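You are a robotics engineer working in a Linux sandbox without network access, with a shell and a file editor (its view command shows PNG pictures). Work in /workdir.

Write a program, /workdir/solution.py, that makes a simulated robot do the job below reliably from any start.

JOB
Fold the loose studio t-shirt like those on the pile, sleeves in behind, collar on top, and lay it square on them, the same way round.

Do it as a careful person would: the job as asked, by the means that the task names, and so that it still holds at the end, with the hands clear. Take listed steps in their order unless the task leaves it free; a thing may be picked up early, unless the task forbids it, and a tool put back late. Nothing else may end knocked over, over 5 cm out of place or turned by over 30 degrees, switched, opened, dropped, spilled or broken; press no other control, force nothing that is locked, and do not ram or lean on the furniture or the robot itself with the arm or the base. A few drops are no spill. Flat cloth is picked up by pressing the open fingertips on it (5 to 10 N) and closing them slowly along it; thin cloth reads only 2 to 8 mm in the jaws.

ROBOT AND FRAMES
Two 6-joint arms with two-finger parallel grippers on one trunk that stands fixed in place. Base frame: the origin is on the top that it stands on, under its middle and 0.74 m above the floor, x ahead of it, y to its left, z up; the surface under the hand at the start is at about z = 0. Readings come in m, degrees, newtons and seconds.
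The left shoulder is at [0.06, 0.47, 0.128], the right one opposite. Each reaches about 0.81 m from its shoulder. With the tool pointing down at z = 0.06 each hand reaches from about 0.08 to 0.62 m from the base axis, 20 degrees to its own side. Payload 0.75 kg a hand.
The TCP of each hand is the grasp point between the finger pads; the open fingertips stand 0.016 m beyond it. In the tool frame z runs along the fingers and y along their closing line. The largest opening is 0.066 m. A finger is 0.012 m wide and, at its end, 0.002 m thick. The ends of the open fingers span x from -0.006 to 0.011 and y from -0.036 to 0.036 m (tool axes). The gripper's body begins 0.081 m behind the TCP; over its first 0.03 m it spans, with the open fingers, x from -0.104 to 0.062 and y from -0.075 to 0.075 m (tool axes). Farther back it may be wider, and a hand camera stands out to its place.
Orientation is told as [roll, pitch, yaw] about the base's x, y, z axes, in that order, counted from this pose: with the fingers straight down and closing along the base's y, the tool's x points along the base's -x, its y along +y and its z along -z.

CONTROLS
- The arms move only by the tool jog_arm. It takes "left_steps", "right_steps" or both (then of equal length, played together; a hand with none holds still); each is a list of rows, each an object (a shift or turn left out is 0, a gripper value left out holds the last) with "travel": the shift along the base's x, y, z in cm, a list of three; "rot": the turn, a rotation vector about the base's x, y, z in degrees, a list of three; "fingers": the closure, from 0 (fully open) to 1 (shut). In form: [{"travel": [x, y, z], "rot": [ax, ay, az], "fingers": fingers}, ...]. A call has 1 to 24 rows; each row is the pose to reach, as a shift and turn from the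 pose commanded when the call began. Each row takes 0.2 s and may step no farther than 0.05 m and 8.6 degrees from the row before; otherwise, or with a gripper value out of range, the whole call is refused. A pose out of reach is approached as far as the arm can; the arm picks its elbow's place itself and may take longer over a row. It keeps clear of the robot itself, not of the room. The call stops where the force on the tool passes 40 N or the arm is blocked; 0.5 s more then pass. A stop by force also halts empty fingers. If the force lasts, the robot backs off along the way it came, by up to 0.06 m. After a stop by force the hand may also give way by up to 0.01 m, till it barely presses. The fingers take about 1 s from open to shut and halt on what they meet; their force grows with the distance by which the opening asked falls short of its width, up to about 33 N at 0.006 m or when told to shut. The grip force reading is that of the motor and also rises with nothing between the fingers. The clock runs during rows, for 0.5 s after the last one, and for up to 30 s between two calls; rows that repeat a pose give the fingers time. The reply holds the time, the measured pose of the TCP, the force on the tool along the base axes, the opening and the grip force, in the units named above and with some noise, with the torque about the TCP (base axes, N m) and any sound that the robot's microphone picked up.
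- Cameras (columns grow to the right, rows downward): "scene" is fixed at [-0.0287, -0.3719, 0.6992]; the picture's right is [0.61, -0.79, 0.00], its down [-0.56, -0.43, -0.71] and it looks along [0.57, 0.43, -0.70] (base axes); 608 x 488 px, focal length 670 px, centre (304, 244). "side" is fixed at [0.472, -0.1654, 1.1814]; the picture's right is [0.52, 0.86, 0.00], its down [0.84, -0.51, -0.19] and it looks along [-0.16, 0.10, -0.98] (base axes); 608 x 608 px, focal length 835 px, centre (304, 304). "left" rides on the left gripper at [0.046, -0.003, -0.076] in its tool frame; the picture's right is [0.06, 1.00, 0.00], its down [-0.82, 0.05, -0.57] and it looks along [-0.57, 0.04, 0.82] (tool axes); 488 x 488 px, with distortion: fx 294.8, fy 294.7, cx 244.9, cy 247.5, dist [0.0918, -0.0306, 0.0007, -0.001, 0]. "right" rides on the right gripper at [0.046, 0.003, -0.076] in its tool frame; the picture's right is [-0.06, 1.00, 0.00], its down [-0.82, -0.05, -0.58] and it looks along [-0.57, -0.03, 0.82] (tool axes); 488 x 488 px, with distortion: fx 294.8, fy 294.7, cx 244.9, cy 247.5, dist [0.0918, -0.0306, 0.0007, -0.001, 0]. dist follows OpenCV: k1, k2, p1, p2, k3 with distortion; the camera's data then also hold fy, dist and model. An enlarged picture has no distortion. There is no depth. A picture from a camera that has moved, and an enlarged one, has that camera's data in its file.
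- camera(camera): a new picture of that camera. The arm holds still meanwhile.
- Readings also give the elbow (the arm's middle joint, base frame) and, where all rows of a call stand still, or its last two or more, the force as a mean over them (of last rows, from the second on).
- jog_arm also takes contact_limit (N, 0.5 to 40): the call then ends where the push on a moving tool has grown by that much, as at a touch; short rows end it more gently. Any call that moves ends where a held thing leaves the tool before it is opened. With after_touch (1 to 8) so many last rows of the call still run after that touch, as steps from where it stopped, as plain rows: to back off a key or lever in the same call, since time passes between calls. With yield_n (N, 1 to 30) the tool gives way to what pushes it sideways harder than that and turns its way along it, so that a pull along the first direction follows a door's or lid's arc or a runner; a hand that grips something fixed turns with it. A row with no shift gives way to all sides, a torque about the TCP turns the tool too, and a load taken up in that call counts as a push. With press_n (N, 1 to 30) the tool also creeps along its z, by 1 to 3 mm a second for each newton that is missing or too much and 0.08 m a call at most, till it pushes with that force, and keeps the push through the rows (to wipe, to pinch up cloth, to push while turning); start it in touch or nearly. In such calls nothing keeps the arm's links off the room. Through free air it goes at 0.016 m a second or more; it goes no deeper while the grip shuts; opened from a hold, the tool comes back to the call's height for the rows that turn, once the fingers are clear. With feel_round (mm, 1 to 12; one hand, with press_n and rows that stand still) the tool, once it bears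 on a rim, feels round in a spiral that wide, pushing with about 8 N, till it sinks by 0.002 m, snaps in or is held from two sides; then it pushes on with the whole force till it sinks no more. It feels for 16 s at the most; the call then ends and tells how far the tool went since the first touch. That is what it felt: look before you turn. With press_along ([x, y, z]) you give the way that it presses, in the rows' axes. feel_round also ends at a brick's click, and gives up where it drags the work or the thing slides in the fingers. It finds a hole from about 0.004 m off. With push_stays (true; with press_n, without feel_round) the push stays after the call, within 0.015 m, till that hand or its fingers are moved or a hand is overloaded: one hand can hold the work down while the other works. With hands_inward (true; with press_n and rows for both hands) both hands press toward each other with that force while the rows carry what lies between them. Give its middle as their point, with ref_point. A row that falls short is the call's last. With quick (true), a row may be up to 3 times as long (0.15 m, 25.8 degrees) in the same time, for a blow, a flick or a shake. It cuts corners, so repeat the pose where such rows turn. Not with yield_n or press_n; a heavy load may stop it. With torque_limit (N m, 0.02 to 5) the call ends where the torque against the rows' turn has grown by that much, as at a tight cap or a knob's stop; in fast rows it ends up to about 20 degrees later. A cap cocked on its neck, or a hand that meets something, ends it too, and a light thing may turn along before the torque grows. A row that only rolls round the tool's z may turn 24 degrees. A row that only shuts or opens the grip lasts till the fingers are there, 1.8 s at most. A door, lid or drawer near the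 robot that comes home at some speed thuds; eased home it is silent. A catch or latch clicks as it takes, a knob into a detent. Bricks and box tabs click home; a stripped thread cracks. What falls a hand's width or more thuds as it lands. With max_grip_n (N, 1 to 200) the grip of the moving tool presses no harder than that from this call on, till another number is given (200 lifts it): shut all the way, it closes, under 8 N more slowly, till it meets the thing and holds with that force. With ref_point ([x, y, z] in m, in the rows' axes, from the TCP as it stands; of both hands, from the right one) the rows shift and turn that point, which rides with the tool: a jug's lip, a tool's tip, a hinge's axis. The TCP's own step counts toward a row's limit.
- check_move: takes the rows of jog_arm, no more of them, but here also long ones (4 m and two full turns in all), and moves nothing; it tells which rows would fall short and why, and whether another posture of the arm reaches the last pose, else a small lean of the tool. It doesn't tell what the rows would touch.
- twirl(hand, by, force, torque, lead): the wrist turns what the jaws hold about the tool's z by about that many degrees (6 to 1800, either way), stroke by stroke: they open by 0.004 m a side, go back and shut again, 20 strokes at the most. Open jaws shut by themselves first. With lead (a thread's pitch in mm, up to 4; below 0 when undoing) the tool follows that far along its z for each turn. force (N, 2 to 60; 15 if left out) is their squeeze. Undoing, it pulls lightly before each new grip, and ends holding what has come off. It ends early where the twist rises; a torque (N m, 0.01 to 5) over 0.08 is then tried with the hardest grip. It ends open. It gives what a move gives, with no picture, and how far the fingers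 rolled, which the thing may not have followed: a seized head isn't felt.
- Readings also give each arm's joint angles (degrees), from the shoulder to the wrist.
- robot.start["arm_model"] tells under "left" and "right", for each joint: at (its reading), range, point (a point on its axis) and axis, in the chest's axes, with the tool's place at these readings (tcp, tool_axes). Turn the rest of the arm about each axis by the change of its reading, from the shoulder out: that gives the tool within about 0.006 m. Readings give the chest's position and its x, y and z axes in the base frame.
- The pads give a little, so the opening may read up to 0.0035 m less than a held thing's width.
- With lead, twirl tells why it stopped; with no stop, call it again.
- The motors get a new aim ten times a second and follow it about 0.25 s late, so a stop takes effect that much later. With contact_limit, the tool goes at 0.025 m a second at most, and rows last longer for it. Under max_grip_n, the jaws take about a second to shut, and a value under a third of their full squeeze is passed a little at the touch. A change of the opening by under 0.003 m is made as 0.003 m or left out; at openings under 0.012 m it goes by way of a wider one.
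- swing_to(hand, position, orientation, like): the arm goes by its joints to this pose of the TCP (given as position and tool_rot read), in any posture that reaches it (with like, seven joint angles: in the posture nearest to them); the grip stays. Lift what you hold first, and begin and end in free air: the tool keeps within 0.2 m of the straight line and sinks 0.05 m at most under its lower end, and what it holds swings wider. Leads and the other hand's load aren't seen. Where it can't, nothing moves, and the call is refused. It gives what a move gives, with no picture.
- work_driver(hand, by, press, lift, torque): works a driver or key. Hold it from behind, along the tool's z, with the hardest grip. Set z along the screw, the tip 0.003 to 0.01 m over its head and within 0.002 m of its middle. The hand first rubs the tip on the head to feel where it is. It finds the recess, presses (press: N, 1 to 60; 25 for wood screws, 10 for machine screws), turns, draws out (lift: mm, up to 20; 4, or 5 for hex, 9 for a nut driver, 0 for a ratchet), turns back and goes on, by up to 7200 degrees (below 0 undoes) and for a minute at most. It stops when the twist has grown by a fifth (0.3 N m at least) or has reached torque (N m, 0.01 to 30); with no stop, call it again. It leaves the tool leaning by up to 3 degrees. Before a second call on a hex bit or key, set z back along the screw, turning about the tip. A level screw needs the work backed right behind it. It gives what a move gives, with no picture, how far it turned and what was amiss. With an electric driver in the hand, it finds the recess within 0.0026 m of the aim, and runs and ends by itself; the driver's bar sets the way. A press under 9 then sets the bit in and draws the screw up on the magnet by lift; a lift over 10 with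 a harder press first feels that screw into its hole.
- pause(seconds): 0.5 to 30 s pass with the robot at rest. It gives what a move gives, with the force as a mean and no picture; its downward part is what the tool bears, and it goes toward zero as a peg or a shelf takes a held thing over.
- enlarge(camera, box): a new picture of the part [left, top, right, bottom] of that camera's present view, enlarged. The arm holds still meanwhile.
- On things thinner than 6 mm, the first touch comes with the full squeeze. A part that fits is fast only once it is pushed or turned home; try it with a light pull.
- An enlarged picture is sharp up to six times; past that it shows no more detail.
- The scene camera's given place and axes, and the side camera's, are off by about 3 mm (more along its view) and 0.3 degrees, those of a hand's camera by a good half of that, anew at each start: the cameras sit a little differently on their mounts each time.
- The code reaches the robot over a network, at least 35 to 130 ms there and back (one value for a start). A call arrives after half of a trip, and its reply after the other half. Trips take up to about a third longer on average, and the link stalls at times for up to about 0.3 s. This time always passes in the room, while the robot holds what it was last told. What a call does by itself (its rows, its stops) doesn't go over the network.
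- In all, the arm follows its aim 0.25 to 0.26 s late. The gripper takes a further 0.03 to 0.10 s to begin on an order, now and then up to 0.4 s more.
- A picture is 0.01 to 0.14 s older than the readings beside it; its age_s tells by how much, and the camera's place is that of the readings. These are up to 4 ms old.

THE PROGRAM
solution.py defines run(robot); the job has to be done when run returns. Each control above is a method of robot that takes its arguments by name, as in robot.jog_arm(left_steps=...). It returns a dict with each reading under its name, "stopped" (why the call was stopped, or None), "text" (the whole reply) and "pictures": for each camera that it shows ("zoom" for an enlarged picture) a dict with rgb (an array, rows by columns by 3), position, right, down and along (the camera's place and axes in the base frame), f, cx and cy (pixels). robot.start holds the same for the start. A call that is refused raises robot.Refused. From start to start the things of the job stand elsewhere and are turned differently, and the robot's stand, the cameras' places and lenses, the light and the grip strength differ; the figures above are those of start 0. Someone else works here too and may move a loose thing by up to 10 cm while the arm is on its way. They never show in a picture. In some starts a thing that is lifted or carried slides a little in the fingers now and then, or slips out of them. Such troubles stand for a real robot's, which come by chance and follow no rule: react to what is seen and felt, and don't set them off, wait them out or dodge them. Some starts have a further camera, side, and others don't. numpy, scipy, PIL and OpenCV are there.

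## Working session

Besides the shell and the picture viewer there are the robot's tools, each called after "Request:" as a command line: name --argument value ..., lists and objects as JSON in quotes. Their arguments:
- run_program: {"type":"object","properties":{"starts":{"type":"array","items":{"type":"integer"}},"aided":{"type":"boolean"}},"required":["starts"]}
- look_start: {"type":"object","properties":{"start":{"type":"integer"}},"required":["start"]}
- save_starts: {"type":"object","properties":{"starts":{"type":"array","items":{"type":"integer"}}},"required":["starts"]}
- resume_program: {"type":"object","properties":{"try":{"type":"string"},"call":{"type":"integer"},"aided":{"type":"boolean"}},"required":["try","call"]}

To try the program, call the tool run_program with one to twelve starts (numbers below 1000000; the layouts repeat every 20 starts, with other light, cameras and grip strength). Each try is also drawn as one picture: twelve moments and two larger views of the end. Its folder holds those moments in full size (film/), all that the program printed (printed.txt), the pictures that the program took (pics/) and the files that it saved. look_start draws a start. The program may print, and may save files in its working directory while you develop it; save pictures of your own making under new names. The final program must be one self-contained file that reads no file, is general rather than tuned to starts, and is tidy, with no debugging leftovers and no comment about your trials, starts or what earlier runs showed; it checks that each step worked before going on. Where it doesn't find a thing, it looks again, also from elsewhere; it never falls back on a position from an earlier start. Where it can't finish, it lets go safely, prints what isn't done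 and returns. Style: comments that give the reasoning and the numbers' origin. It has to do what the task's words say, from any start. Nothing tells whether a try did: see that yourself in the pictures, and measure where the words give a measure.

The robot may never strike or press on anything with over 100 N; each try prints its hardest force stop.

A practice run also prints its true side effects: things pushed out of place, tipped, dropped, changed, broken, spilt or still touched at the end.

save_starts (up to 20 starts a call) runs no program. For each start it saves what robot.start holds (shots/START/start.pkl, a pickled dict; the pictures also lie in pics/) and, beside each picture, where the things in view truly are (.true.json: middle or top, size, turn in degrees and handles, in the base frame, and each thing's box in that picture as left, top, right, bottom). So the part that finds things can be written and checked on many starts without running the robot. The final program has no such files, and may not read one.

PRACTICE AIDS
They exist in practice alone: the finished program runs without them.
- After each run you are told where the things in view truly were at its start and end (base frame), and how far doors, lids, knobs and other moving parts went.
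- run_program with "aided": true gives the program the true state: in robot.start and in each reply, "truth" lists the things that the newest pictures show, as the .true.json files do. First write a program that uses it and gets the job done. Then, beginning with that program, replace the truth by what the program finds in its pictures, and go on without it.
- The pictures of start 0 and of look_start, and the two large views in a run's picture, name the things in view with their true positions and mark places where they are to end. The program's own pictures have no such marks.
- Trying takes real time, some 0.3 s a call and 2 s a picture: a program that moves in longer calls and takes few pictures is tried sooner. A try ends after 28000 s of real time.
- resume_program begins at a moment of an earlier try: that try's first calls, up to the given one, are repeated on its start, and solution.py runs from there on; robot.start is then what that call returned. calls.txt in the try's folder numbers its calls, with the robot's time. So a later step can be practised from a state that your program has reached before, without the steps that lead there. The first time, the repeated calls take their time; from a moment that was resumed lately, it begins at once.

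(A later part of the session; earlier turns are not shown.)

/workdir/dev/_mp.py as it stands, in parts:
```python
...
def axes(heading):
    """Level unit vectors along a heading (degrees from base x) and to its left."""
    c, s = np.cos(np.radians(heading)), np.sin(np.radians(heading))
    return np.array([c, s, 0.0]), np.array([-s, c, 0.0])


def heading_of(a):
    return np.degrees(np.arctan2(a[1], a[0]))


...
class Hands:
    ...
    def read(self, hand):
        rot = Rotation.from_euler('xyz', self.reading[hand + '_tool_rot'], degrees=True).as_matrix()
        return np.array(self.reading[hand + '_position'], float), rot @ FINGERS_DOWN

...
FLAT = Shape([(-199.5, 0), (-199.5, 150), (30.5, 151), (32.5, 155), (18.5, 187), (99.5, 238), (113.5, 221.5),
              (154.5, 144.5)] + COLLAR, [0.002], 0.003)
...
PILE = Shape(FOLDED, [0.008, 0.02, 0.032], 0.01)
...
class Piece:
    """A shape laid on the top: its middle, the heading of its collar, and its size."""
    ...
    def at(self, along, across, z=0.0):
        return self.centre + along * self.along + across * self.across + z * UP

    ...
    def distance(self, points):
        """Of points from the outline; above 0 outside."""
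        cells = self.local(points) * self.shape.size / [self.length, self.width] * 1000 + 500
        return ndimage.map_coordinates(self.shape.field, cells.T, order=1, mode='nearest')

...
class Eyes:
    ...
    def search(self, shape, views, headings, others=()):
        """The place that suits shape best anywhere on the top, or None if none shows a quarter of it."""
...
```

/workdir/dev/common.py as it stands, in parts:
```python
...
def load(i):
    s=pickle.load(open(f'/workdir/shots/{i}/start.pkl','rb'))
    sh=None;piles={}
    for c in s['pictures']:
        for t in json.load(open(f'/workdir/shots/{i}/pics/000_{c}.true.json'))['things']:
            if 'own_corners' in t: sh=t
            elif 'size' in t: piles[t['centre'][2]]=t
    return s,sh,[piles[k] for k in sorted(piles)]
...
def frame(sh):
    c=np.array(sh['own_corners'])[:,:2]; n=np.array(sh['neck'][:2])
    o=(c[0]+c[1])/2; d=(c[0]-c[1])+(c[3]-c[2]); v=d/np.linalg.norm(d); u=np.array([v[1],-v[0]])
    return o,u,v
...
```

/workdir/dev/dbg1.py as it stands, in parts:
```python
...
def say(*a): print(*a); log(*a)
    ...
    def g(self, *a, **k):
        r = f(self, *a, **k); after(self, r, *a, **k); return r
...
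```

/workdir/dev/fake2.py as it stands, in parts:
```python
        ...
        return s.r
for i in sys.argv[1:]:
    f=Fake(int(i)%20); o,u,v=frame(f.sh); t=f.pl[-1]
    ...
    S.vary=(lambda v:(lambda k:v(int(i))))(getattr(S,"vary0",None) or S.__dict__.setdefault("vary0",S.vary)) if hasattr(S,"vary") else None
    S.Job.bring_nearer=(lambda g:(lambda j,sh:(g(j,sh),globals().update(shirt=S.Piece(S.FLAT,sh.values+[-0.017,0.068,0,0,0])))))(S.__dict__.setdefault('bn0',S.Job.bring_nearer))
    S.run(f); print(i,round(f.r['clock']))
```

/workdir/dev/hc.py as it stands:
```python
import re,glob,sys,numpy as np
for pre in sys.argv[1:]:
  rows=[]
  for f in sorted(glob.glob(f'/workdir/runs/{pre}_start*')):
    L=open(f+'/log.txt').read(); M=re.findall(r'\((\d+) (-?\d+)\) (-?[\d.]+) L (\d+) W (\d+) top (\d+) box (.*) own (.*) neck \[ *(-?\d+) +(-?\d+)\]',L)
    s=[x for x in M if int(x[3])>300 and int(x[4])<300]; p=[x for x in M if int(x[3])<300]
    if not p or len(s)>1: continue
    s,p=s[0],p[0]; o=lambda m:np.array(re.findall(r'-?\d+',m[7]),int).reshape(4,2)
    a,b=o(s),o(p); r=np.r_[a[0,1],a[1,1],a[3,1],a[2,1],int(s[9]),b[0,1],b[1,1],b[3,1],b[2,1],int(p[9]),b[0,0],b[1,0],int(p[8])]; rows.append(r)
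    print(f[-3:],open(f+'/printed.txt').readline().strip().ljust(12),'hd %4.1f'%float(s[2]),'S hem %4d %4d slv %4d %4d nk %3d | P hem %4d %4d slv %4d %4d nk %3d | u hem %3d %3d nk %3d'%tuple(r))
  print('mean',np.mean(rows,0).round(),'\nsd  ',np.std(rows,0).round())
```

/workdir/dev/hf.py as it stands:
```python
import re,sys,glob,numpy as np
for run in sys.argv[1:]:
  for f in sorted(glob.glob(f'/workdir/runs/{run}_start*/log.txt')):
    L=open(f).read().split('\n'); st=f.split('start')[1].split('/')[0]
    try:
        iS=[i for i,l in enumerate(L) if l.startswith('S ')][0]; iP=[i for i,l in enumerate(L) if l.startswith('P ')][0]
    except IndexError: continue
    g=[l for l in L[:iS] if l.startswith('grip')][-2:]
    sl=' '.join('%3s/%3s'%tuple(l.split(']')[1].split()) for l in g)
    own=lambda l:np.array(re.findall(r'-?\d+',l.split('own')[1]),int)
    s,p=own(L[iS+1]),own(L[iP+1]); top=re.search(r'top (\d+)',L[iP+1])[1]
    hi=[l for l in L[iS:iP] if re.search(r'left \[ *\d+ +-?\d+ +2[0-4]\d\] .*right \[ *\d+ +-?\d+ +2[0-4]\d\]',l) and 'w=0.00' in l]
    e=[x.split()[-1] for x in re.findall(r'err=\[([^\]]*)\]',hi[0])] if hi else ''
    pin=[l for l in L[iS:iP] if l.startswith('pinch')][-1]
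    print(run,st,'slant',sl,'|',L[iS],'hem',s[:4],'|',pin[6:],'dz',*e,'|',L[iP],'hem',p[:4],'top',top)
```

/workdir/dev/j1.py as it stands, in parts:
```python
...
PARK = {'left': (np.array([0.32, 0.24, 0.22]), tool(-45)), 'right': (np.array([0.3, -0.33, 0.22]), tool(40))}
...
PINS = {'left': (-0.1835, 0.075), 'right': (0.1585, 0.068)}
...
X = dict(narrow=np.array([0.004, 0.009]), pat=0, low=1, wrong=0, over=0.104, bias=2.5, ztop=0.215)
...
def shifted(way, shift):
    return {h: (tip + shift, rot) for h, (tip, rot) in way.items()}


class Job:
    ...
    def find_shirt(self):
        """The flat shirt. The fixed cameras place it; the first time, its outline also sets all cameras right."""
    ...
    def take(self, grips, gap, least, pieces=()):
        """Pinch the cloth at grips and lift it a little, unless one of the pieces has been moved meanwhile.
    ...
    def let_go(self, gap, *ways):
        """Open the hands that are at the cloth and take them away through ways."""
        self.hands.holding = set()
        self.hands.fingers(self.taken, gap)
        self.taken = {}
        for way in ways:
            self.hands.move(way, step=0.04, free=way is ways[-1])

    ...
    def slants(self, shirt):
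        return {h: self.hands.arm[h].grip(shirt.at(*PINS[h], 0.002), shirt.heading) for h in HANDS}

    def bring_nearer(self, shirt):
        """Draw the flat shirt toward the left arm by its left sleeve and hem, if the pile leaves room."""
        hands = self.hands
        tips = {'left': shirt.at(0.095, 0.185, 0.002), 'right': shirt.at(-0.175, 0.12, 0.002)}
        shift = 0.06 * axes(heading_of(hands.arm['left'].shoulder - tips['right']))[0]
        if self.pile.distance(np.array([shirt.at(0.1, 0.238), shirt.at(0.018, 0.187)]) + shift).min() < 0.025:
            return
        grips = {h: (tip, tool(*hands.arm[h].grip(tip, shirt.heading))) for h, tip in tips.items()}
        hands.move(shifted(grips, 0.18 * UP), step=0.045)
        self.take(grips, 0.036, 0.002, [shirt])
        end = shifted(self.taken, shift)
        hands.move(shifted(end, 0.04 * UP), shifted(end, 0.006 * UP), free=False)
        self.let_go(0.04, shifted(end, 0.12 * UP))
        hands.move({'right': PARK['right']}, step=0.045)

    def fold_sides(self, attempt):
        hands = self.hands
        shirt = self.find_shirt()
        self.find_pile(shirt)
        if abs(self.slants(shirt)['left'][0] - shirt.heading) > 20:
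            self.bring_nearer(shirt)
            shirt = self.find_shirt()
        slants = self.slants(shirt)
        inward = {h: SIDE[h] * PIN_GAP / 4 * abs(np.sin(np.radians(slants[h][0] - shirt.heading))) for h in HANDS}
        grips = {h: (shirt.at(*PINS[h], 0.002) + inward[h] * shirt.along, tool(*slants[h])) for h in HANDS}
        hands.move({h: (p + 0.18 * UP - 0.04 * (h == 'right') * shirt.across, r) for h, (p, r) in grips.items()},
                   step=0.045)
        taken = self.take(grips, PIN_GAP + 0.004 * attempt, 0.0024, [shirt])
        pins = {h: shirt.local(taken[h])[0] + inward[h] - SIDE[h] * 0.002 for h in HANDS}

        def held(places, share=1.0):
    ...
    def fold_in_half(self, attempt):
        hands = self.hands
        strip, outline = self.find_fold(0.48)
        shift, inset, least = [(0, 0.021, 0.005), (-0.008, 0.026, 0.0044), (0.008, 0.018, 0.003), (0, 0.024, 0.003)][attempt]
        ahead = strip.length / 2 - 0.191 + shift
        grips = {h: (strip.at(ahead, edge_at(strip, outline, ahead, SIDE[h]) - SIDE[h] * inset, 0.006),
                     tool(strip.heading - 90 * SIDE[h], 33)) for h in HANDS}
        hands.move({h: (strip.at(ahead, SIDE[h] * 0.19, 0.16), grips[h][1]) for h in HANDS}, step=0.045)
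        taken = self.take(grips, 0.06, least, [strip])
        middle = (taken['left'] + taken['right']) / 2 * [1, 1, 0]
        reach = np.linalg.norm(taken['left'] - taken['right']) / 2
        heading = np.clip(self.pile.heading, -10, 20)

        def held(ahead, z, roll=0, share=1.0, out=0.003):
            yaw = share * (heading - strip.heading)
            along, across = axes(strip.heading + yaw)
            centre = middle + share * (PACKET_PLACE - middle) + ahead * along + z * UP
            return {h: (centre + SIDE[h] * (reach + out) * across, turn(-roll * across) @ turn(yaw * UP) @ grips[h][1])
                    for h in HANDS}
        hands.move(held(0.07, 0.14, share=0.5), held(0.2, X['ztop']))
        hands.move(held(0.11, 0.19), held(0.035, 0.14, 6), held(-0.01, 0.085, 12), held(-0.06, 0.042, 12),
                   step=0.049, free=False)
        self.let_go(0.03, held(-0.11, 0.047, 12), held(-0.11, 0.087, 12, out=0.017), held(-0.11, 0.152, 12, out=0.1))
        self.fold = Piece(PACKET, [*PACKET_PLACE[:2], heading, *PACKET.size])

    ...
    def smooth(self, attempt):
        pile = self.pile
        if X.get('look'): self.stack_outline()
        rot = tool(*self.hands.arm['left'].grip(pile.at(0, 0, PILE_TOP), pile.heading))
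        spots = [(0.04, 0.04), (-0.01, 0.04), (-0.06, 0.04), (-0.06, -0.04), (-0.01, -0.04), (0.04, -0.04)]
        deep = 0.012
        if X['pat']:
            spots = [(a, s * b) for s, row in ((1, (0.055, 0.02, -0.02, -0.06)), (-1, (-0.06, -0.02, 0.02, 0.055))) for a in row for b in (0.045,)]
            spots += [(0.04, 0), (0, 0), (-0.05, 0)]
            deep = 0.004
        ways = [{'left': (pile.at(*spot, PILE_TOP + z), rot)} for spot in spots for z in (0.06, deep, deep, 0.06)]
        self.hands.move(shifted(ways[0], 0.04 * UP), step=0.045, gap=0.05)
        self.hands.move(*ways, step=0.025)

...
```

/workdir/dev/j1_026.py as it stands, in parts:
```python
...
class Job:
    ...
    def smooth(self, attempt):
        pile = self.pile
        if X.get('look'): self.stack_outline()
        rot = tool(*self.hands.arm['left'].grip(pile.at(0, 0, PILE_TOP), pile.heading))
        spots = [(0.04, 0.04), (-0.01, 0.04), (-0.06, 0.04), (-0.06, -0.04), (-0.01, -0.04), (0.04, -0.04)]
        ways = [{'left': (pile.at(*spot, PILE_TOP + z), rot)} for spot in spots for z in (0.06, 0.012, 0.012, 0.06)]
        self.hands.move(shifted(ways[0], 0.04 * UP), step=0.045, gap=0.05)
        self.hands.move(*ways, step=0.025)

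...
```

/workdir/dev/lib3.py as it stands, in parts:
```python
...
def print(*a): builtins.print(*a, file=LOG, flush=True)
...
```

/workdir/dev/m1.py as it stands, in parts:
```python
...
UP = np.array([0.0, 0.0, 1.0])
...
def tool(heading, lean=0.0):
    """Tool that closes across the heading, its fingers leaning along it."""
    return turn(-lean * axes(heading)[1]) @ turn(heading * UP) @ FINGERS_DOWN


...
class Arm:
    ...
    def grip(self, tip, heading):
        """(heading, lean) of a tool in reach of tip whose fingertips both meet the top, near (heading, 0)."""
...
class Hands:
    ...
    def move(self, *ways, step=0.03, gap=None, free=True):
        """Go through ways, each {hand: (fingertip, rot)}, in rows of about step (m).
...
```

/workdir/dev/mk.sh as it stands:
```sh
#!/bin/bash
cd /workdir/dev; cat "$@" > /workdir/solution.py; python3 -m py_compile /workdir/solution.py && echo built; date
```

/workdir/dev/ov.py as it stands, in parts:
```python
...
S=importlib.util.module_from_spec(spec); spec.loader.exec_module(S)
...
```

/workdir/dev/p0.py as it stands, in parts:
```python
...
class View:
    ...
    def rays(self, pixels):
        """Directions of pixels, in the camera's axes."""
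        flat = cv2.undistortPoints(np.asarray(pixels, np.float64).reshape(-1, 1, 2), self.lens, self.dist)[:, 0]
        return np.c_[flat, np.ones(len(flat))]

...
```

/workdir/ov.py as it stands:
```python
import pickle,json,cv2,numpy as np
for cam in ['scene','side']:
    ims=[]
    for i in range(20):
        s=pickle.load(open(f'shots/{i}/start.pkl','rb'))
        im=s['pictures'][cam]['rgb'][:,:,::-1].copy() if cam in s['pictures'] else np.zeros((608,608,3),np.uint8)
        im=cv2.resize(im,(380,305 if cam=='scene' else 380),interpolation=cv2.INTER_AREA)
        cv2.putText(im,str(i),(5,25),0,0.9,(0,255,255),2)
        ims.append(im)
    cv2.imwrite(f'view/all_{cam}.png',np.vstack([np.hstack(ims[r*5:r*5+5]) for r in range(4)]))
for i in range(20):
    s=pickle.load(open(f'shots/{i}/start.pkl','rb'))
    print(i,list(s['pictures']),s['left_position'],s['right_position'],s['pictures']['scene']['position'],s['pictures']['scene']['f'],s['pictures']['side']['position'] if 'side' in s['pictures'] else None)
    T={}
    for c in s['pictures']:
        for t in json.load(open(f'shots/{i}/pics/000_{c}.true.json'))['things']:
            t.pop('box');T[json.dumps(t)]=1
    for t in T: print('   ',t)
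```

```bash
cd /workdir/dev; python3 - <<'E'
s=open('hf.py').read()
s=s.replace("print(run,st,'slant',sl,'|',L[iS],'hem',s[:4],'|',pin[6:],'dz',*e,'|',L[iP],'hem',p[:4],'top',top)",
"""hi=[l for l in L[iS:iP] if re.search(r'left \\[ *[45]\\d\\d +-?\\d+ +(1[6-9]\\d|2[0-4]\\d)\\] .*right \\[ *[45]\\d\\d ',l) and 'w=0.00' in l]
    z=re.search(r'left \\[ *\\d+ +-?\\d+ +(\\d+)',hi[0])[1] if hi else '?'
    print(run,st,open(f).readline().strip()[:12].ljust(12),'z',z,L[iS],'hem',s[[0,2]],'nk',s[8],'|',L[iP],'hem',p[[0,2]],'nk',p[8],'hem-nk',int(p[[0,2]].mean()-p[8]),'top',top)""")
open('hf2.py','w').write(s)
E
python3 hf2.py 022 023 024 025 026 027 | sort -k1,1 -s
```

```text
022 260 1 105 1      z 223 S 390 152 hem [-207 -192] nk 179 | P 188 177 hem [83 88] nk 87 hem-nk -1 top 41
022 262 1 105 0      z 223 S 379 173 hem [-187 -178] nk 192 | P 193 205 hem [86 54] nk 103 hem-nk -33 top 39
022 263 0.5 125 1    z 223 S 380 140 hem [-190 -190] nk 183 | P 189 158 hem [88 82] nk 96 hem-nk -11 top 39
022 264 1 105 0      z 223 S 385 170 hem [-190 -194] nk 185 | P 187 193 hem [83 82] nk 98 hem-nk -15 top 40
022 266 1 125 1      z 223 S 380 144 hem [-184 -179] nk 191 | P 194 167 hem [57 54] nk 103 hem-nk -47 top 43
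022 267 1 105 1      z 223 S 383 152 hem [-202 -192] nk 179 | P 181 180 hem [74 75] nk 91 hem-nk -16 top 47
022 270 0.5 125 0    z 223 S 383 172 hem [-189 -191] nk 189 | P 197 195 hem [84 30] nk 104 hem-nk -47 top 47
022 272 1 125 1      z 223 S 380 155 hem [-195 -191] nk 187 | P 186 183 hem [64 80] nk 101 hem-nk -29 top 45
022 273 0.5 105 0    z 223 S 384 159 hem [-189 -192] nk 186 | P 203 180 hem [77 50] nk 106 hem-nk -42 top 39
022 275 0.5 105 0    z 223 S 386 151 hem [-200 -199] nk 180 | P 189 168 hem [85 78] nk 93 hem-nk -11 top 44
022 276 1 105 0      z 223 S 383 153 hem [-191 -192] nk 186 | P 189 166 hem [66 74] nk 94 hem-nk -24 top 42
023 280 9 72 33      z 223 S 378 164 hem [-165 -153] nk 184 | P 200 204 hem [ 8 24] nk 113 hem-nk -97 top 46
023 281 16 72 33     z 223 S 386 132 hem [-189 -185] nk 189 | P 188 160 hem [76 80] nk 97 hem-nk -19 top 42
023 282 9 62 15      z 223 S 381 150 hem [-188 -192] nk 189 | P 185 164 hem [82 81] nk 96 hem-nk -14 top 40
023 283 9 72 15      z 223 S 385 158 hem [-194 -201] nk 177 | P 191 167 hem [91 91] nk 85 hem-nk 6 top 32
023 284 9 72 33      z 223 S 384 156 hem [-191 -193] nk 185 | P 187 178 hem [82 83] nk 90 hem-nk -7 top 35
023 286 9 80 33      z 223 S 384 150 hem [-188 -193] nk 187 | P 174 170 hem [39 51] nk 90 hem-nk -45 top 41
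023 287 16 72 15     z 223 S 386 170 hem [-190 -143] nk 191 | P 182 190 hem [43 57] nk 98 hem-nk -48 top 44
023 290 9 72 15      z 223 S 383 155 hem [-191 -190] nk 188 | P 194 173 hem [89 63] nk 95 hem-nk -19 top 42
023 292 9 62 33      z 223 S 379 168 hem [-190 -194] nk 188 | P 182 191 hem [83 84] nk 101 hem-nk -17 top 41
023 293 9 62 33      z 223 S 388 154 hem [-196 -198] nk 181 | P 192 163 hem [98 99] nk 79 hem-nk 19 top 36
023 295 16 62 33     z 223 S 383 152 hem [-185 -190] nk 187 | P 190 168 hem [86 75] nk 99 hem-nk -18 top 39
023 296 9 80 15      z 223 S 384 155 hem [-196 -192] nk 182 | P 185 174 hem [79 66] nk 92 hem-nk -19 top 44
024 301 /workdir/run z 223 S 384 153 hem [-201 -197] nk 175 | P 187 171 hem [91 89] nk 89 hem-nk 1 top 43
024 302 /workdir/run z 223 S 375 149 hem [-185 -179] nk 192 | P 196 176 hem [68 43] nk 101 hem-nk -45 top 50
024 303 /workdir/run z 223 S 380 151 hem [-193 -189] nk 183 | P 196 181 hem [78 72] nk 98 hem-nk -23 top 40
024 304 /workdir/run z 223 S 382 148 hem [-188 -185] nk 191 | P 185 178 hem [81 76] nk 96 hem-nk -17 top 46
024 306 /workdir/run z 223 S 383 155 hem [-186 -183] nk 193 | P 189 183 hem [81 67] nk 99 hem-nk -25 top 39
024 307 /workdir/run z 223 S 378 149 hem [-184 -190] nk 178 | P 184 176 hem [81 84] nk 96 hem-nk -13 top 37
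024 310 /workdir/run z 223 S 385 158 hem [-194 -193] nk 187 | P 190 176 hem [84 90] nk 97 hem-nk -10 top 40
024 312 /workdir/run z 223 S 377 153 hem [-148 -180] nk 192 | P 193 173 hem [72 64] nk 103 hem-nk -35 top 42
024 313 /workdir/run z 223 S 386 159 hem [-200 -196] nk 182 | P 186 177 hem [78 89] nk 88 hem-nk -4 top 38
024 315 /workdir/run z 223 S 385 155 hem [-193 -197] nk 184 | P 189 180 hem [83 82] nk 92 hem-nk -9 top 42
024 316 /workdir/run z 223 S 384 155 hem [-191 -186] nk 187 | P 181 179 hem [91 77] nk 97 hem-nk -13 top 47
025 320 A            z 223 S 384 145 hem [-196 -188] nk 184 | P 188 167 hem [77 80] nk 94 hem-nk -15 top 40
025 321 B            z 200 S 381 147 hem [-195 -188] nk 182 | P 195 175 hem [85 64] nk 95 hem-nk -20 top 37
025 323 A            z 223 S 385 131 hem [-198 -183] nk 184 | P 196 155 hem [81 75] nk 89 hem-nk -11 top 44
025 327 A            z 223 S 383 148 hem [-203 -181] nk 186 | P 191 180 hem [72 67] nk 96 hem-nk -26 top 41
025 330 B            z 200 S 390 136 hem [-197 -191] nk 185 | P 188 158 hem [98 92] nk 84 hem-nk 11 top 41
025 331 A            z 223 S 385 145 hem [-193 -188] nk 185 | P 188 164 hem [78 71] nk 95 hem-nk -20 top 43
025 332 A            z 223 S 378 152 hem [-175 -184] nk 192 | P 188 181 hem [92 67] nk 102 hem-nk -22 top 43
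025 333 A            z 223 S 385 149 hem [-190 -193] nk 183 | P 190 163 hem [92 82] nk 89 hem-nk -2 top 40
025 338 B            z 200 S 376 140 hem [-181 -177] nk 192 | P 192 168 hem [75 45] nk 103 hem-nk -43 top 41
025 340 B            z 200 S 378 139 hem [-190 -186] nk 187 | P 202 166 hem [74 60] nk 98 hem-nk -31 top 37
025 347 B            z 200 S 384 147 hem [-208 -187] nk 180 | P 194 172 hem [73 65] nk 92 hem-nk -23 top 38
025 352 B            z 200 S 378 154 hem [-194 -185] nk 189 | P 190 175 hem [73 81] nk 105 hem-nk -28 top 41
026 360 w 0          z 215 S 389 149 hem [-202 -192] nk 180 | P 195 162 hem [82 86] nk 86 hem-nk -2 top 37
026 361 w -18        z 215 S 380 148 hem [-188 -188] nk 185 | P 196 168 hem [61 47] nk 97 hem-nk -43 top 44
026 363 w 18         z 215 S 382 141 hem [-194 -188] nk 183 | P 193 160 hem [77 64] nk 91 hem-nk -20 top 38
026 364 w 18         z 215 S 389 149 hem [-198 -196] nk 182 | P 191 160 hem [88 81] nk 88 hem-nk -3 top 37
026 366 w -18        z 215 S 380 146 hem [-188 -179] nk 189 | P 202 173 hem [65 59] nk 100 hem-nk -38 top 42
026 367 w 0          z 215 S 386 144 hem [-193 -192] nk 184 | P 186 168 hem [64 63] nk 92 hem-nk -28 top 44
026 372 w 0          z 215 S 386 147 hem [-191 -187] nk 188 | P 189 163 hem [90 71] nk 99 hem-nk -18 top 41
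026 375 w -18        z 215 S 382 149 hem [-186 -190] nk 189 | P 195 166 hem [73 63] nk 98 hem-nk -30 top 38
026 377 w -35        z 215 S 380 149 hem [-200 -194] nk 176 | P 192 165 hem [64 60] nk 89 hem-nk -27 top 45
026 380 w 0          z 215 S 386 132 hem [-192 -183] nk 185 | P 192 154 hem [65 70] nk 93 hem-nk -25 top 41
026 387 w 0          z 215 S 384 146 hem [-192 -189] nk 186 | P 191 166 hem [62 63] nk 92 hem-nk -29 top 38
026 392 w 0          z 215 S 384 148 hem [-190 -186] nk 189 | P 184 163 hem [77 70] nk 98 hem-nk -24 top 41
027 402 pat 1        z 215 S 381 158 hem [-188 -186] nk 188 | P 187 178 hem [74 53] nk 98 hem-nk -34 top 45
027 405 pat 0        z 215 S 384 151 hem [-192 -194] nk 179 | P 183 158 hem [42 33] nk 85 hem-nk -47 top 53
027 406 pat 0        z 215 S 384 159 hem [-193 -189] nk 185 | P 184 173 hem [54 48] nk 92 hem-nk -41 top 45
027 408 pat 1        z 215 S 380 152 hem [-186 -188] nk 188 | P 192 169 hem [74 70] nk 99 hem-nk -27 top 43
027 409 pat 0        z 215 S 383 147 hem [-193 -188] nk 188 | P 188 180 hem [57 75] nk 99 hem-nk -33 top 43
027 410 pat 1        z 215 S 385 150 hem [-163 -183] nk 188 | P 192 170 hem [100  76] nk 93 hem-nk -5 top 50
027 411 pat 0        z 215 S 389 150 hem [-191 -194] nk 185 | P 192 171 hem [82 76] nk 86 hem-nk -7 top 38
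027 413 pat 1        z 215 S 380 150 hem [-198 -180] nk 189 | P 191 178 hem [78 66] nk 94 hem-nk -22 top 42
027 414 pat 0        z 215 S 386 153 hem [-200 -193] nk 182 | P 187 178 hem [98 79] nk 89 hem-nk 0 top 46
027 416 pat 1        z 215 S 382 151 hem [-191 -189] nk 186 | P 185 172 hem [76 65] nk 94 hem-nk -23 top 42
027 418 pat 0        z 215 S 382 143 hem [-190 -191] nk 184 | P 189 174 hem [60 68] nk 94 hem-nk -30 top 43
027 419 pat 1        z 215 S 380 150 hem [-189 -182] nk 189 | P 184 169 hem [52 31] nk 94 hem-nk -52 top 48
```

```bash
cd /workdir/runs; awk '{print}' 027_start405/calls.txt | sed -n '38,50p' | cut -c1-200; echo; sed -n '38,56p' 025_start321/calls.txt | cut -c1-200; cd ../dev; diff <(sed -n '/def send/,$p' m1_025.py) <(sed -n '/def send/,$p' m1.py)
```

```text
38 55.7 s jog_arm
39 60.6 s jog_arm
40 61.4 s jog_arm
41 62.4 s jog_arm
42 65.2 s jog_arm
43 67.4 s jog_arm
44 72.9 s jog_arm
45 73.9 s jog_arm
46 74.8 s jog_arm
47 76.0 s jog_arm
48 78.0 s jog_arm
49 78.0 s camera
50 81.0 s jog_arm

38 63.1 s jog_arm
39 64.0 s jog_arm
40 65.0 s jog_arm
41 67.9 s jog_arm
42 70.3 s jog_arm
43 71.5 s jog_arm
44 72.6 s jog_arm
45 74.4 s jog_arm
46 76.9 s jog_arm
47 77.0 s camera
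48 79.9 s jog_arm
49 80.0 s camera
50 82.4 s jog_arm
51 83.7 s jog_arm
52 83.9 s camera
53 84.1 s camera
54 85.0 s jog_arm
55 85.8 s jog_arm
56 87.4 s jog_arm
54c54
<                     raise Trouble(f'the cloth slipped from the {h} hand')
---
>                     raise Again(f'the cloth slipped from the {h} hand')
79,84d78
< 
<     def release(self, gap):
<         hands, self.holding = sorted(self.holding), set()
<         if hands:
<             self.fingers(hands, gap)
< 
```

```bash
cd /workdir/runs; for d in 025_start32[0137] 026_start36[1347] 027_start40[25689] 027_start41[0149]; do echo $d $(grep -A12 "^S " $d/log.txt | grep -o "^t=[0-9.]*" | tr -d 't=' | awk 'NR>1{printf "%.1f ", $1-p} {p=$1}') '|' $(grep -A12 "^S " $d/log.txt | grep "^t=" | sed -n 7p | sed 's/err=\[[^]]*\]//g' | cut -c1-150); done; cat ../dev/j1_025.py | sed -n '/def take/,/def put_back/p' | head -50
```

```text
025_start320 1.6 1.2 0.8 12.2 3.0 2.7 2.2 | t=69.9 left [285 12 42] w=0.0065 q=[ 58. 20. 104. 30. 31. -72.] right [267 -91 42] w=0.005 q=[ 59. 6. 128. 15. 12. -38.]
025_start321 1.7 1.2 1.0 11.9 2.9 2.4 2.3 | t=70.3 left [286 15 42] w=0.0067 q=[ 58. 20. 104. 32. 29. -72.] right [266 -94 42] w=0.0079 q=[ 60. 5. 128. 11. 13. -33.]
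025_start323 1.6 1.1 0.9 12.9 2.8 2.6 2.1 | t=71.4 left [284 6 42] w=0.0074 q=[ 58. 21. 103. 31. 30. -69.] right [268 -85 42] w=0.007 q=[ 61. 6. 126. 8. 12. -32.]
025_start327 1.7 1.1 0.8 7.3 2.8 2.5 2.1 | t=70.7 left [277 7 42] w=0.006 q=[ 61. 20. 105. 19. 29. -56.] right [ 273 -102 42] w=0.0052 q=[ 53. 4. 128. 40. 17. -66.]
026_start361 1.6 1.1 0.8 12.8 2.8 2.7 2.1 | t=70.1 left [285 12 42] w=0.0066 q=[ 57. 19. 104. 32. 29. -72.] right [267 -91 42] w=0.008 q=[ 60. 6. 128. 11. 13. -33.]
026_start363 1.6 1.1 0.7 7.7 3.0 2.6 6.6 | t=62.8 left [284 9 42] w=0.0062 q=[ 58. 21. 103. 31. 31. -69.] right [267 -88 42] w=0.0067 q=[ 60. 6. 127. 12. 12. -36.]
026_start364 1.6 1.2 0.8 7.7 2.8 2.8 2.2 | t=64.5 left [261 -21 42] w=0.0065 q=[ 71. 22. 102. -22. 25. 17.] right [ 296 -120 42] w=0.0063 q=[ 43. 9. 122. 45. 37. -103.]
026_start367 1.6 1.1 1.0 7.6 2.8 2.4 2.2 | t=90.9 left [277 3 42] w=0.0065 q=[ 62. 20. 104. 17. 28. -54.] right [273 -99 42] w=0.0068 q=[ 54. 5. 128. 40. 17. -66.]
027_start402 1.6 1.2 0.7 17.7 2.9 2.6 2.2 | t=75.8 left [286 18 42] w=0.0062 q=[ 56. 18. 106. 34. 29. -72.] right [266 -98 42] w=0.005 q=[ 59. 5. 128. 15. 12. -35.]
027_start405 1.6 1.2 0.7 8.3 2.8 2.2 6.5 | t=67.4 left [272 2 42] w=0.0062 q=[ 64. 19. 107. 13. 20. -33.] right [ 278 -109 42] w=0.0059 q=[ 52. 5. 126. 41. 22. -86.]
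027_start406 1.4 1.3 1.2 8.4 2.8 2.3 6.7 | t=67.7 left [268 3 42] w=0.0058 q=[ 66. 18. 107. 2. 21. -20.] right [ 283 -118 42] w=0.0065 q=[ 46. 5. 126. 48. 27. -88.]
027_start408 1.5 1.3 1.1 12.0 2.9 2.5 6.7 | t=70.2 left [280 12 42] w=0.0079 q=[ 59. 18. 106. 28. 25. -60.] right [ 270 -101 42] w=0.0065 q=[ 56. 4. 128. 32. 14. -59.]
027_start409 1.6 1.1 1.0 11.8 2.9 2.5 2.2 | t=69.9 left [271 -3 42] w=0.0064 q=[ 64. 19. 106. 10. 22. -30.] right [ 280 -108 42] w=0.0081 q=[ 50. 6. 126. 42. 23. -82.]
027_start410 1.6 1.1 1.2 8.3 3.0 2.8 2.0 | t=66.6 left [261 -22 42] w=0.0068 q=[ 71. 22. 103. -21. 21. 22.] right [ 296 -119 42] w=0.0067 q=[ 44. 9. 120. 44. 37. -105.]
027_start411 1.6 1.1 0.8 7.2 2.9 2.8 2.2 | t=68.3 left [260 -19 42] w=0.0057 q=[ 70. 22. 103. -21. 25. 16.] right [ 297 -122 42] w=0.0057 q=[ 44. 10. 120. 43. 39. -106.]
027_start414 1.4 1.0 0.9 11.9 2.8 2.4 2.2 | t=67.3 left [272 0 42] w=0.0067 q=[ 63. 18. 106. 14. 20. -34.] right [ 278 -107 42] w=0.0078 q=[ 52. 6. 126. 39. 23. -84.]
027_start419 1.6 1.2 0.8 12.2 3.1 2.2 6.8 | t=66.9 left [270 0 42] w=0.0074 q=[ 65. 18. 108. 9. 17. -34.] right [ 280 -111 42] w=0.0054 q=[ 50. 5. 126. 43. 24. -82.]
    def take(self, piece, grips, gap, least):
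        """Pinch piece at grips and lift it a little. Gives where the fingertips took it.

        Gives None, with the hands clear, if the piece has been moved or a pinch is thinner than least.
        """
        hands = self.hands
        above = {h: (p + 0.075 * UP, r) for h, (p, r) in grips.items()}
        hands.move(above, step=0.04, gap=gap)
        if self.eyes.agreement(self.eyes.look(*self.eyes.fixed), piece, [self.pile]) > 0.5:
            thinnest = hands.pinch(grips, gap)
            taken = {h: np.r_[hands.tip(h)[0][:2], p[2]] for h, (p, _) in grips.items()}
            if thinnest >= least:
                hands.move({h: (taken[h] + 0.04 * UP, r) for h, (_, r) in grips.items()})
                if min(hands.width(h) for h in grips) >= 0.7 * least:
                    hands.holding = set(grips)
                    return taken
                hands.move({h: (taken[h] + 0.008 * UP, r) for h, (_, r) in grips.items()}, free=False)
            hands.fingers(grips, gap)
        hands.move(above, {h: (p + 0.08 * UP, r) for h, (p, r) in above.items()})
        return None

    def fold_sides(self):
        hands = self.hands
        for attempt in range(ATTEMPTS):
            shirt = self.find_shirt()
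            self.find_pile(shirt)
            line = X['line']
            slants = {h: hands.arm[h].grip(shirt.at(PINS[h], line[h], 0.002), shirt.heading) for h in HANDS}
            askew = {h: abs(np.sin(np.radians(slants[h][0] - shirt.heading))) for h in HANDS}
            spread = {h: SIDE[h] * X['gap1'] / 4 * askew[h] for h in HANDS}
            grips = {h: (shirt.at(PINS[h] + spread[h], line[h] - X['deeper'] * askew[h] * (h == 'left'), 0.002), tool(*slants[h])) for h in HANDS}
            hands.move({h: (p + 0.18 * UP - 0.04 * (h == 'right') * shirt.across, r) for h, (p, r) in grips.items()}, step=0.045)
            taken = self.take(shirt, grips, X['gap1'], 0.0024)
            if taken:
                break
        else:
            raise Trouble('the shirt could not be picked up')
        pins = {h: shirt.local(taken[h])[0] + spread[h] - SIDE[h] * X['stretch'] for h in HANDS}

        def held(places, share=1.0):
            centre = shirt.centre + share * (STRIP_PLACE - shirt.centre)
            along, across = axes((1 - share) * shirt.heading)
            way = {}
            for h, (side, z) in zip(HANDS, places):
                heading, lean = slants[h][0] - share * shirt.heading, slants[h][1]
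                rot = tool(heading, lean)
                if h == 'left':
                    rot = turn(-X['roll1'] * share * along) @ tool(heading, lean * (1 - share))
                way[h] = (centre + pins[h] * along + side * across + z * UP, rot)
            return way
```

```bash
cd /workdir/runs; for s in 360 380 367 387 372 392; do grep -E "^shirt" 026_start$s/log.txt | cut -c1-34 | tr '\n' ' '; grep "^agree" 026_start$s/log.txt | sed -n '7,9p' | cut -c1-10 | tr '\n' ' '; echo; done; cd ../dev; python3 - <<'E'
import sys; sys.argv=['x']
exec(open('ov.py').read().split("if __name__")[0])
from common import load, frame
src=open('/workdir/dev/j1.py').read(); exec(src, S.__dict__)
for i in range(20):
    st,sh,pl=load(i); o,u,v=frame(sh); t=pl[-1]
    class R: start=st
    J=S.Job(R); shirt=S.Piece(S.FLAT,[*(o+0.1995*u),S.heading_of(u),*S.FLAT.size]); pile=S.Piece(S.PILE,[*t['centre'][:2],(t['yaw']+180)%180-90,*S.PILE.size])
    d=S.axes(S.heading_of(J.hands.arm['left'].shoulder-shirt.at(-0.175,0.12)))[0]; out=[]
    for k in (0,0.02,0.04,0.06,0.08):
        m=S.Piece(S.FLAT,shirt.values+np.r_[k*d[:2],0,0,0]); s=J.slants(m)
        out.append('%3d/%3d %3d/%3d room %3d'%(s['left'][0]-m.heading,s['left'][1],s['right'][0]-m.heading,s['right'][1],1000*pile.distance(np.array([m.at(0.1,0.238),m.at(0.018,0.187)])).min()))
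    print(i,' | '.join(out))
E
```

```text
shirt (428 -164) 17.0 L 402 W 476  shirt (404 -93) 16.7 L 398 W 464 t agree 0.97 agree 0.97 agree 0.92 
shirt (429 -164) 17.2 L 398 W 474  shirt (404 -97) 15.5 L 395 W 467 t agree 0.99 agree 0.99 agree 0.89 
shirt (409 -195) 7.2 L 397 W 474 t shirt (386 -127) 4.4 L 395 W 467 t agree 0.99 agree 0.98 agree 0.97 
shirt (411 -193) 7.6 L 397 W 474 t shirt (390 -128) 5.0 L 396 W 469 t agree 1.00 agree 0.99 agree 0.94 
shirt (363 -191) 7.0 L 399 W 475 t shirt (346 -121) 5.6 L 396 W 468 t agree 1.00 agree 1.00 agree 0.97 
shirt (362 -192) 6.9 L 397 W 474 t shirt (344 -119) 5.2 L 394 W 469 t agree 1.00 agree 0.99 agree 0.98 
0 -50/ 28   0/ 24 room 164 | -40/ 24   0/ 28 room 146 | -30/ 20   0/ 32 room 127 |  15/-12   5/ 32 room 109 |   0/  0  20/ 32 room  91
1   0/  0  25/ 32 room 117 |   0/  0  35/ 32 room 103 |   0/  0  29/ 36 room  90 |   0/  0  35/ 36 room  78 |   0/  0  40/ 40 room  66
2   0/-12   0/  8 room 125 |   0/-12   0/ 12 room 106 |   0/-12   0/ 16 room  88 |   0/-12   0/ 24 room  71 |   0/-12   0/ 32 room  53
3   0/  0  30/ 32 room 120 |   0/  0  20/ 36 room 103 |   0/  0  35/ 36 room  88 |   0/  0  30/ 40 room  74 |   0/  0  40/ 40 room  63
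4   0/  0   0/ 20 room 131 |   0/  0   0/ 24 room 118 |   0/  0   0/ 28 room 106 |   0/  0   0/ 32 room  96 |   0/ -4   5/ 32 room  88
5   0/  0  30/ 32 room 118 |   0/  0  25/ 36 room 100 |   0/  0  35/ 36 room  83 |   0/  0  40/ 40 room  68 |   0/  0  35/ 44 room  53
6   0/-12   0/ 16 room 139 |   0/-12   0/ 24 room 123 |   0/-12   0/ 28 room 107 |   0/-12   4/ 32 room  92 |   0/-12  15/ 32 room  80
7 -40/ 24   0/ 16 room  96 | -25/ 24   0/ 20 room  77 | -20/ 16   0/ 20 room  58 |   0/ 12   0/ 24 room  39 |   0/  0   0/ 28 room  20
8   0/  0   0/ 28 room 125 |   0/  0   0/ 32 room 108 |   0/ -4  10/ 32 room  93 |   0/ -4  25/ 32 room  78 |   0/ -4  40/ 32 room  60
9 -25/ 20   0/ 28 room  84 | -10/ 20   0/ 32 room  64 |   0/  0   5/ 32 room  45 |   0/  0  15/ 32 room  25 |   0/  0  30/ 32 room   7
10 -20/ 20   0/ 28 room 176 |  -5/ 12   0/ 32 room 160 |   0/  0   5/ 32 room 144 |   0/  0  10/ 32 room 127 |   0/  0  25/ 32 room 107
11   0/ 24   0/ 28 room 119 |   0/  0   0/ 32 room 101 |   0/  0   5/ 32 room  85 |   0/  0  15/ 32 room  69 |   0/  0  25/ 32 room  51
12 -35/ 24   0/  4 room 139 | -25/ 20   0/  8 room 121 |  25/-12   0/ 12 room 103 |   0/  0   0/ 16 room  85 |   0/  0   0/ 20 room  69
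13   0/  8   0/ 20 room 169 |   0/  0   0/ 24 room 151 |   0/  0   0/ 28 room 134 |   0/  0   0/ 32 room 118 |   0/  0   5/ 32 room 103
14   0/  0  10/ 32 room 120 |   0/  0  20/ 32 room 106 |   0/  0  35/ 32 room  92 |   0/  0  35/ 36 room  80 |   0/  0  35/ 40 room  70
15   0/ -4   0/ 24 room 118 |   0/ -4   0/ 28 room  98 |   0/ -4   5/ 32 room  79 |   0/ -8  15/ 32 room  60 |   0/ -8  25/ 32 room  41
16   0/  0   0/ 16 room 111 |   0/ -4   0/ 20 room  91 |   0/ -8   0/ 24 room  71 |   0/ -8   0/ 28 room  52 |   0/ -8   5/ 32 room  32
17   0/  0  30/ 32 room 125 |   0/  0  25/ 36 room 105 |   0/  0  35/ 36 room  85 |   0/  0  35/ 40 room  65 |   0/  0  30/ 44 room  45
18   0/ 24  10/ 32 room 158 |   0/  4  20/ 32 room 139 |   0/  0  30/ 32 room 121 |   0/  0  20/ 36 room 104 |   0/  0  35/ 36 room  87
19   0/ 16   0/ 32 room 147 |   0/  0   5/ 32 room 127 |   0/  0  15/ 32 room 107 |   0/  0  25/ 32 room  87 |   0/  0  35/ 32 room  67
```

```bash
cd /workdir/dev; for s in 024_start313 025_start333 027_start413 027_start411 027_start419 027_start418 027_start409 027_start410 027_start408 027_start416; do echo $s $(grep -m1 -A1 "^pinch" ../runs/$s/log.txt | tr '\n' ' ') $(grep -m1 "^shirt" ../runs/$s/log.txt | sed 's/.*own\(.*\)neck.*/\1/'); done; python3 hc.py 022 023 | cut -c1-120
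```

```text
024_start313 pinch 0.0052 0.0049 tips [ 2 -4 7] [ 4 5 10] [-199 151][-198 -151][ 107 -230][108 230]
025_start333 pinch 0.0038 0.0036 tips [ 6 -8 8] [4 2 6] [-197 153][-197 -148][ 109 -227][109 233]
027_start413 pinch 0.0035 0.0035 tips [ 1 -1 5] [1 2 1] [-200 148][-201 -153][ 104 -234][106 227]
027_start411 pinch 0.0046 0.0032 tips [ 2 -3 10] [2 3 6] [-200 148][-200 -152][ 106 -232][106 228]
027_start419 pinch 0.0038 0.0048 tips [ 5 -4 7] [2 0 1] [-199 149][-200 -152][ 105 -234][108 227]
027_start418 pinch 0.004 0.004 tips [ 5 -3 7] [2 3 6] [-202 147][-203 -155][ 102 -235][104 225]
027_start409 pinch 0.0038 0.0041 tips [ 3 -2 8] [4 0 6] [-198 147][-199 -154][ 107 -236][108 225]
027_start410 pinch 0.0044 0.0036 tips [ 3 -5 6] [3 1 2] [-195 147][-197 -153][ 109 -234][111 226]
027_start408 pinch 0.0032 0.0036 tips [1 0 0] [3 2 4] [-195 149][-196 -152][ 109 -233][111 227]
027_start416 pinch 0.0032 0.0045 tips [ 0 -2 6] [1 2 3] [-199 147][-197 -154][ 109 -233][107 228]
260 1 105 1      hd  0.8 S hem   46   -5 slv  -69   67 nk  -5 | P hem  115  -18 slv  -53   36 nk  -5 | u hem  83  88 nk 
262 1 105 0      hd  1.0 S hem   31  -31 slv  -53   20 nk  14 | P hem   61  -59 slv  -13  -39 nk  23 | u hem  86  54 nk 
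263 0.5 125 1    hd -0.2 S hem    7   -3 slv  -51   75 nk -11 | P hem   52  -35 slv  -48   70 nk  -9 | u hem  88  82 nk 
264 1 105 0      hd  0.6 S hem   16  -41 slv  -63   31 nk   6 | P hem   72  -71 slv  -19  -34 nk   8 | u hem  83  82 nk 
266 1 125 1      hd -0.4 S hem    2    9 slv  -70   66 nk -13 | P hem   37    1 slv  -32   32 nk  -5 | u hem  57  54 nk 
267 1 105 1      hd  3.4 S hem   39    0 slv  -69   70 nk -12 | P hem   99  -12 slv  -57   32 nk  -7 | u hem  74  75 nk 
272 1 125 1      hd  2.0 S hem   35  -18 slv  -64   71 nk -13 | P hem   95  -41 slv  -75   27 nk -28 | u hem  64  80 nk 
275 0.5 105 0    hd  1.2 S hem   12  -33 slv  -43   17 nk -11 | P hem   43  -60 slv  -46  -38 nk   3 | u hem  85  78 nk 
276 1 105 0      hd -0.2 S hem   20  -21 slv  -55   63 nk  -1 | P hem   48  -39 slv  -59   42 nk  -4 | u hem  66  74 nk 
mean [ 23. -16. -60.  53.  -5.  69. -37. -45.  14.  -3.  76.  74.  96.] 
sd   [14. 16.  9. 22.  9. 26. 23. 19. 38. 13. 11. 11.  5.]
281 16 72 33     hd -0.1 S hem    0   11 slv  -40   88 nk -15 | P hem   27  -28 slv  -30   83 nk  -3 | u hem  76  80 nk 
282 9 62 15      hd -0.1 S hem   21   -5 slv  -54   81 nk  -3 | P hem   50  -37 slv  -45   66 nk   2 | u hem  82  81 nk 
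283 9 72 15      hd  0.5 S hem   26  -32 slv  -70   58 nk  -2 | P hem   41  -42 slv  -68   -1 nk  -2 | u hem  91  91 nk 
284 9 72 33      hd  1.9 S hem   22  -15 slv  -68   63 nk -12 | P hem   74  -37 slv  -51   28 nk  -8 | u hem  82  83 nk 
286 9 80 33      hd  1.7 S hem   14  -11 slv  -69   64 nk  -7 | P hem   30  -38 slv  -41   33 nk  -5 | u hem  39  51 nk 
290 9 72 15      hd  0.0 S hem   27  -16 slv  -69   58 nk -15 | P hem   80  -37 slv  -58   28 nk -16 | u hem  89  63 nk 
292 9 62 33      hd  0.9 S hem   47  -63 slv  -60   54 nk  -8 | P hem   88  -65 slv  -25   11 nk  -4 | u hem  83  84 nk 
295 16 62 33     hd  1.6 S hem   19  -13 slv  -72   65 nk -10 | P hem   31  -36 slv  -52   40 nk   0 | u hem  86  75 nk 
296 9 80 15      hd  0.6 S hem   12  -17 slv  -58   58 nk  -6 | P hem   54  -35 slv  -38    4 nk  -1 | u hem  79  66 nk 
mean [ 21. -18. -62.  65.  -9.  53. -39. -45.  32.  -4.  79.  75.  94.] 
sd   [12. 19. 10. 11.  4. 22. 10. 13. 26.  5. 15. 12.  5.]
```

```bash
cd /workdir/dev; python3 - <<'E'
s=open('j1.py').read()
a=s.index("    def bring_nearer(self, shirt):"); b=s.index("    def fold_sides(self")
s=s[:a]+'''    def bring_nearer(self, shirt):
        """Draw the flat shirt toward the left arm till that hand can pinch upright. Gives whether it was drawn."""
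        hands = self.hands
        tips = {'left': shirt.at(0.095, 0.185, 0.002), 'right': shirt.at(-0.175, 0.12, 0.002)}
        toward = axes(heading_of(hands.arm['left'].shoulder - tips['right']))[0]
        sleeve = np.array([shirt.at(0.1, 0.238), shirt.at(0.018, 0.187)])
        draw, pin = 0, shirt.at(*PINS['left'], 0.002)
        for farther in (0.04, 0.055, 0.07):
            heading, lean = hands.arm['left'].grip(pin + draw * toward, shirt.heading)
            if (heading == shirt.heading and lean <= 0) or self.pile.distance(sleeve + farther * toward).min() < 0.02:
                break
            draw = farther
        if not draw:
            return False
        grips = {h: (tip, tool(*hands.arm[h].grip(tip, shirt.heading))) for h, tip in tips.items()}
        hands.move(shifted(grips, 0.18 * UP), step=0.045)
        self.take(grips, 0.036, 0.002, [shirt])
        end = shifted(self.taken, (draw - 0.01) * toward)
        hands.move(shifted(end, 0.04 * UP), shifted(end, 0.006 * UP), free=False)
        self.let_go(0.04, shifted(end, 0.12 * UP))
        hands.move({'right': PARK['right']}, step=0.045)
        return True

'''+s[b:]
s=s.replace('''        if abs(self.slants(shirt)['left'][0] - shirt.heading) > 20:
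            self.bring_nearer(shirt)
            shirt = self.find_shirt()
''','''        if self.bring_nearer(shirt):
            shirt = self.find_shirt()
''')
s=s.replace('''        hands.move(held(0.11, 0.19), held(0.035, 0.14, 6), held(-0.01, 0.085, 12), held(-0.06, 0.042, 12),
                   step=0.049, free=False)
''','''        path = [(0.11, 0.19), (0.035, 0.14, 6), (-0.01, 0.085, 12)] if X['path'] == 0 else [(0.1, 0.192), (0.028, 0.15, 6), (-0.025, 0.095, 12)]
        hands.move(*[held(*p) for p in path], held(-0.06, 0.042, 12), step=0.049, free=False)
''')
a=s.index("        deep = 0.012\n"); b=s.index("        ways = [{'left': (pile.at(*spot")
s=s[:a]+s[b:]
s=s.replace("(0.06, deep, deep, 0.06)","(0.06, 0.012, 0.012, 0.06)").replace("pat=0","path=0")
open('j1.py','w').write(s)
s=open('fake2.py').read()
s=s.replace("lambda j,sh:(g(j,sh),globals().update(shirt=S.Piece(S.FLAT,sh.values+[-0.017,0.068,0,0,0])))","lambda j,sh:bn(g,j,sh)")
s=s.replace("for i in sys.argv[1:]:","""def bn(g,j,sh):
    global shirt
    rec=[]; lg=j.let_go; j.let_go=lambda gap,*w:(rec.append(w[0]['right'][0]-j.taken['right'][0]),lg(gap,*w)); r=g(j,sh); del j.let_go
    if r: d=rec[0][:2]; d=d*(1+0.01/np.linalg.norm(d)); shirt=S.Piece(S.FLAT,sh.values+[*d,0,0,0]); print('   drawn',d.round(3),j.slants(shirt),round(sh.heading))
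    return r
for i in sys.argv[1:]:""")
open('fake2.py','w').write(s)
E
cat > x1.py <<'E'

def vary(k):
    p = int(k in (429, 433, 439, 425, 446, 438))
    say('path', p); X.update(path=p, ztop=0.215 if p else 0.223)
E
./mk.sh m1.py p1.py j1.py dbg1.py x1.py; OMP_NUM_THREADS=1 python3 fake2.py $(seq 420 439) 446 2>&1 | sed 's/np.float64//g' | cut -c1-200 | paste -sd' ' | fold -w 220
```

```text
built
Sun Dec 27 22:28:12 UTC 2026
   drawn [-0.019  0.067] {'left': ((21.792935362267777), -4), 'right': ((26.792935362267777), 32)} 17    0 close 20 0.054 [ 0.239 -0.011  0.202] [ 0.489 -0.072  0.245] 420 119 421 98 422 104 423 99 424 96 425 99    6 tru
nk left 0 [0.06  0.148 0.271] 426 103    drawn [-0.019  0.067] {'left': ((7.096994287468107), 0), 'right': ((7.096994287468107), 28)} 7 427 116 428 104    drawn [-0.012  0.038] {'left': ((10.735077721777257), 0), 'right'
: ((15.735077721777257), 32)} 11 429 118    drawn [-0.012  0.038] {'left': ((9.462322208025622), 0), 'right': ((14.462322208025622), 32)} 9 430 117    drawn [-0.013  0.038] {'left': ((3.994407169623958), 0), 'right': ((8
.994407169623958), 32)} 4 431 116    drawn [-0.011  0.054] {'left': ((6.4813754363468705), 0), 'right': ((6.4813754363468705), 16)} 6 432 115    drawn [-0.011  0.038] {'left': ((2.1823574128429057), 0), 'right': ((2.1823
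574128429057), 28)} 2 433 119 434 99 435 102 436 99 437 101    drawn [-0.015  0.037] {'left': ((3.6138807520036385), 0), 'right': ((33.61388075200364), 32)} 4 438 116    drawn [-0.014  0.038] {'left': ((4.669919125169525
), 0), 'right': ((19.669919125169525), 32)} 5 439 116    6 trunk left 0 [0.06  0.148 0.271] 446 105
```

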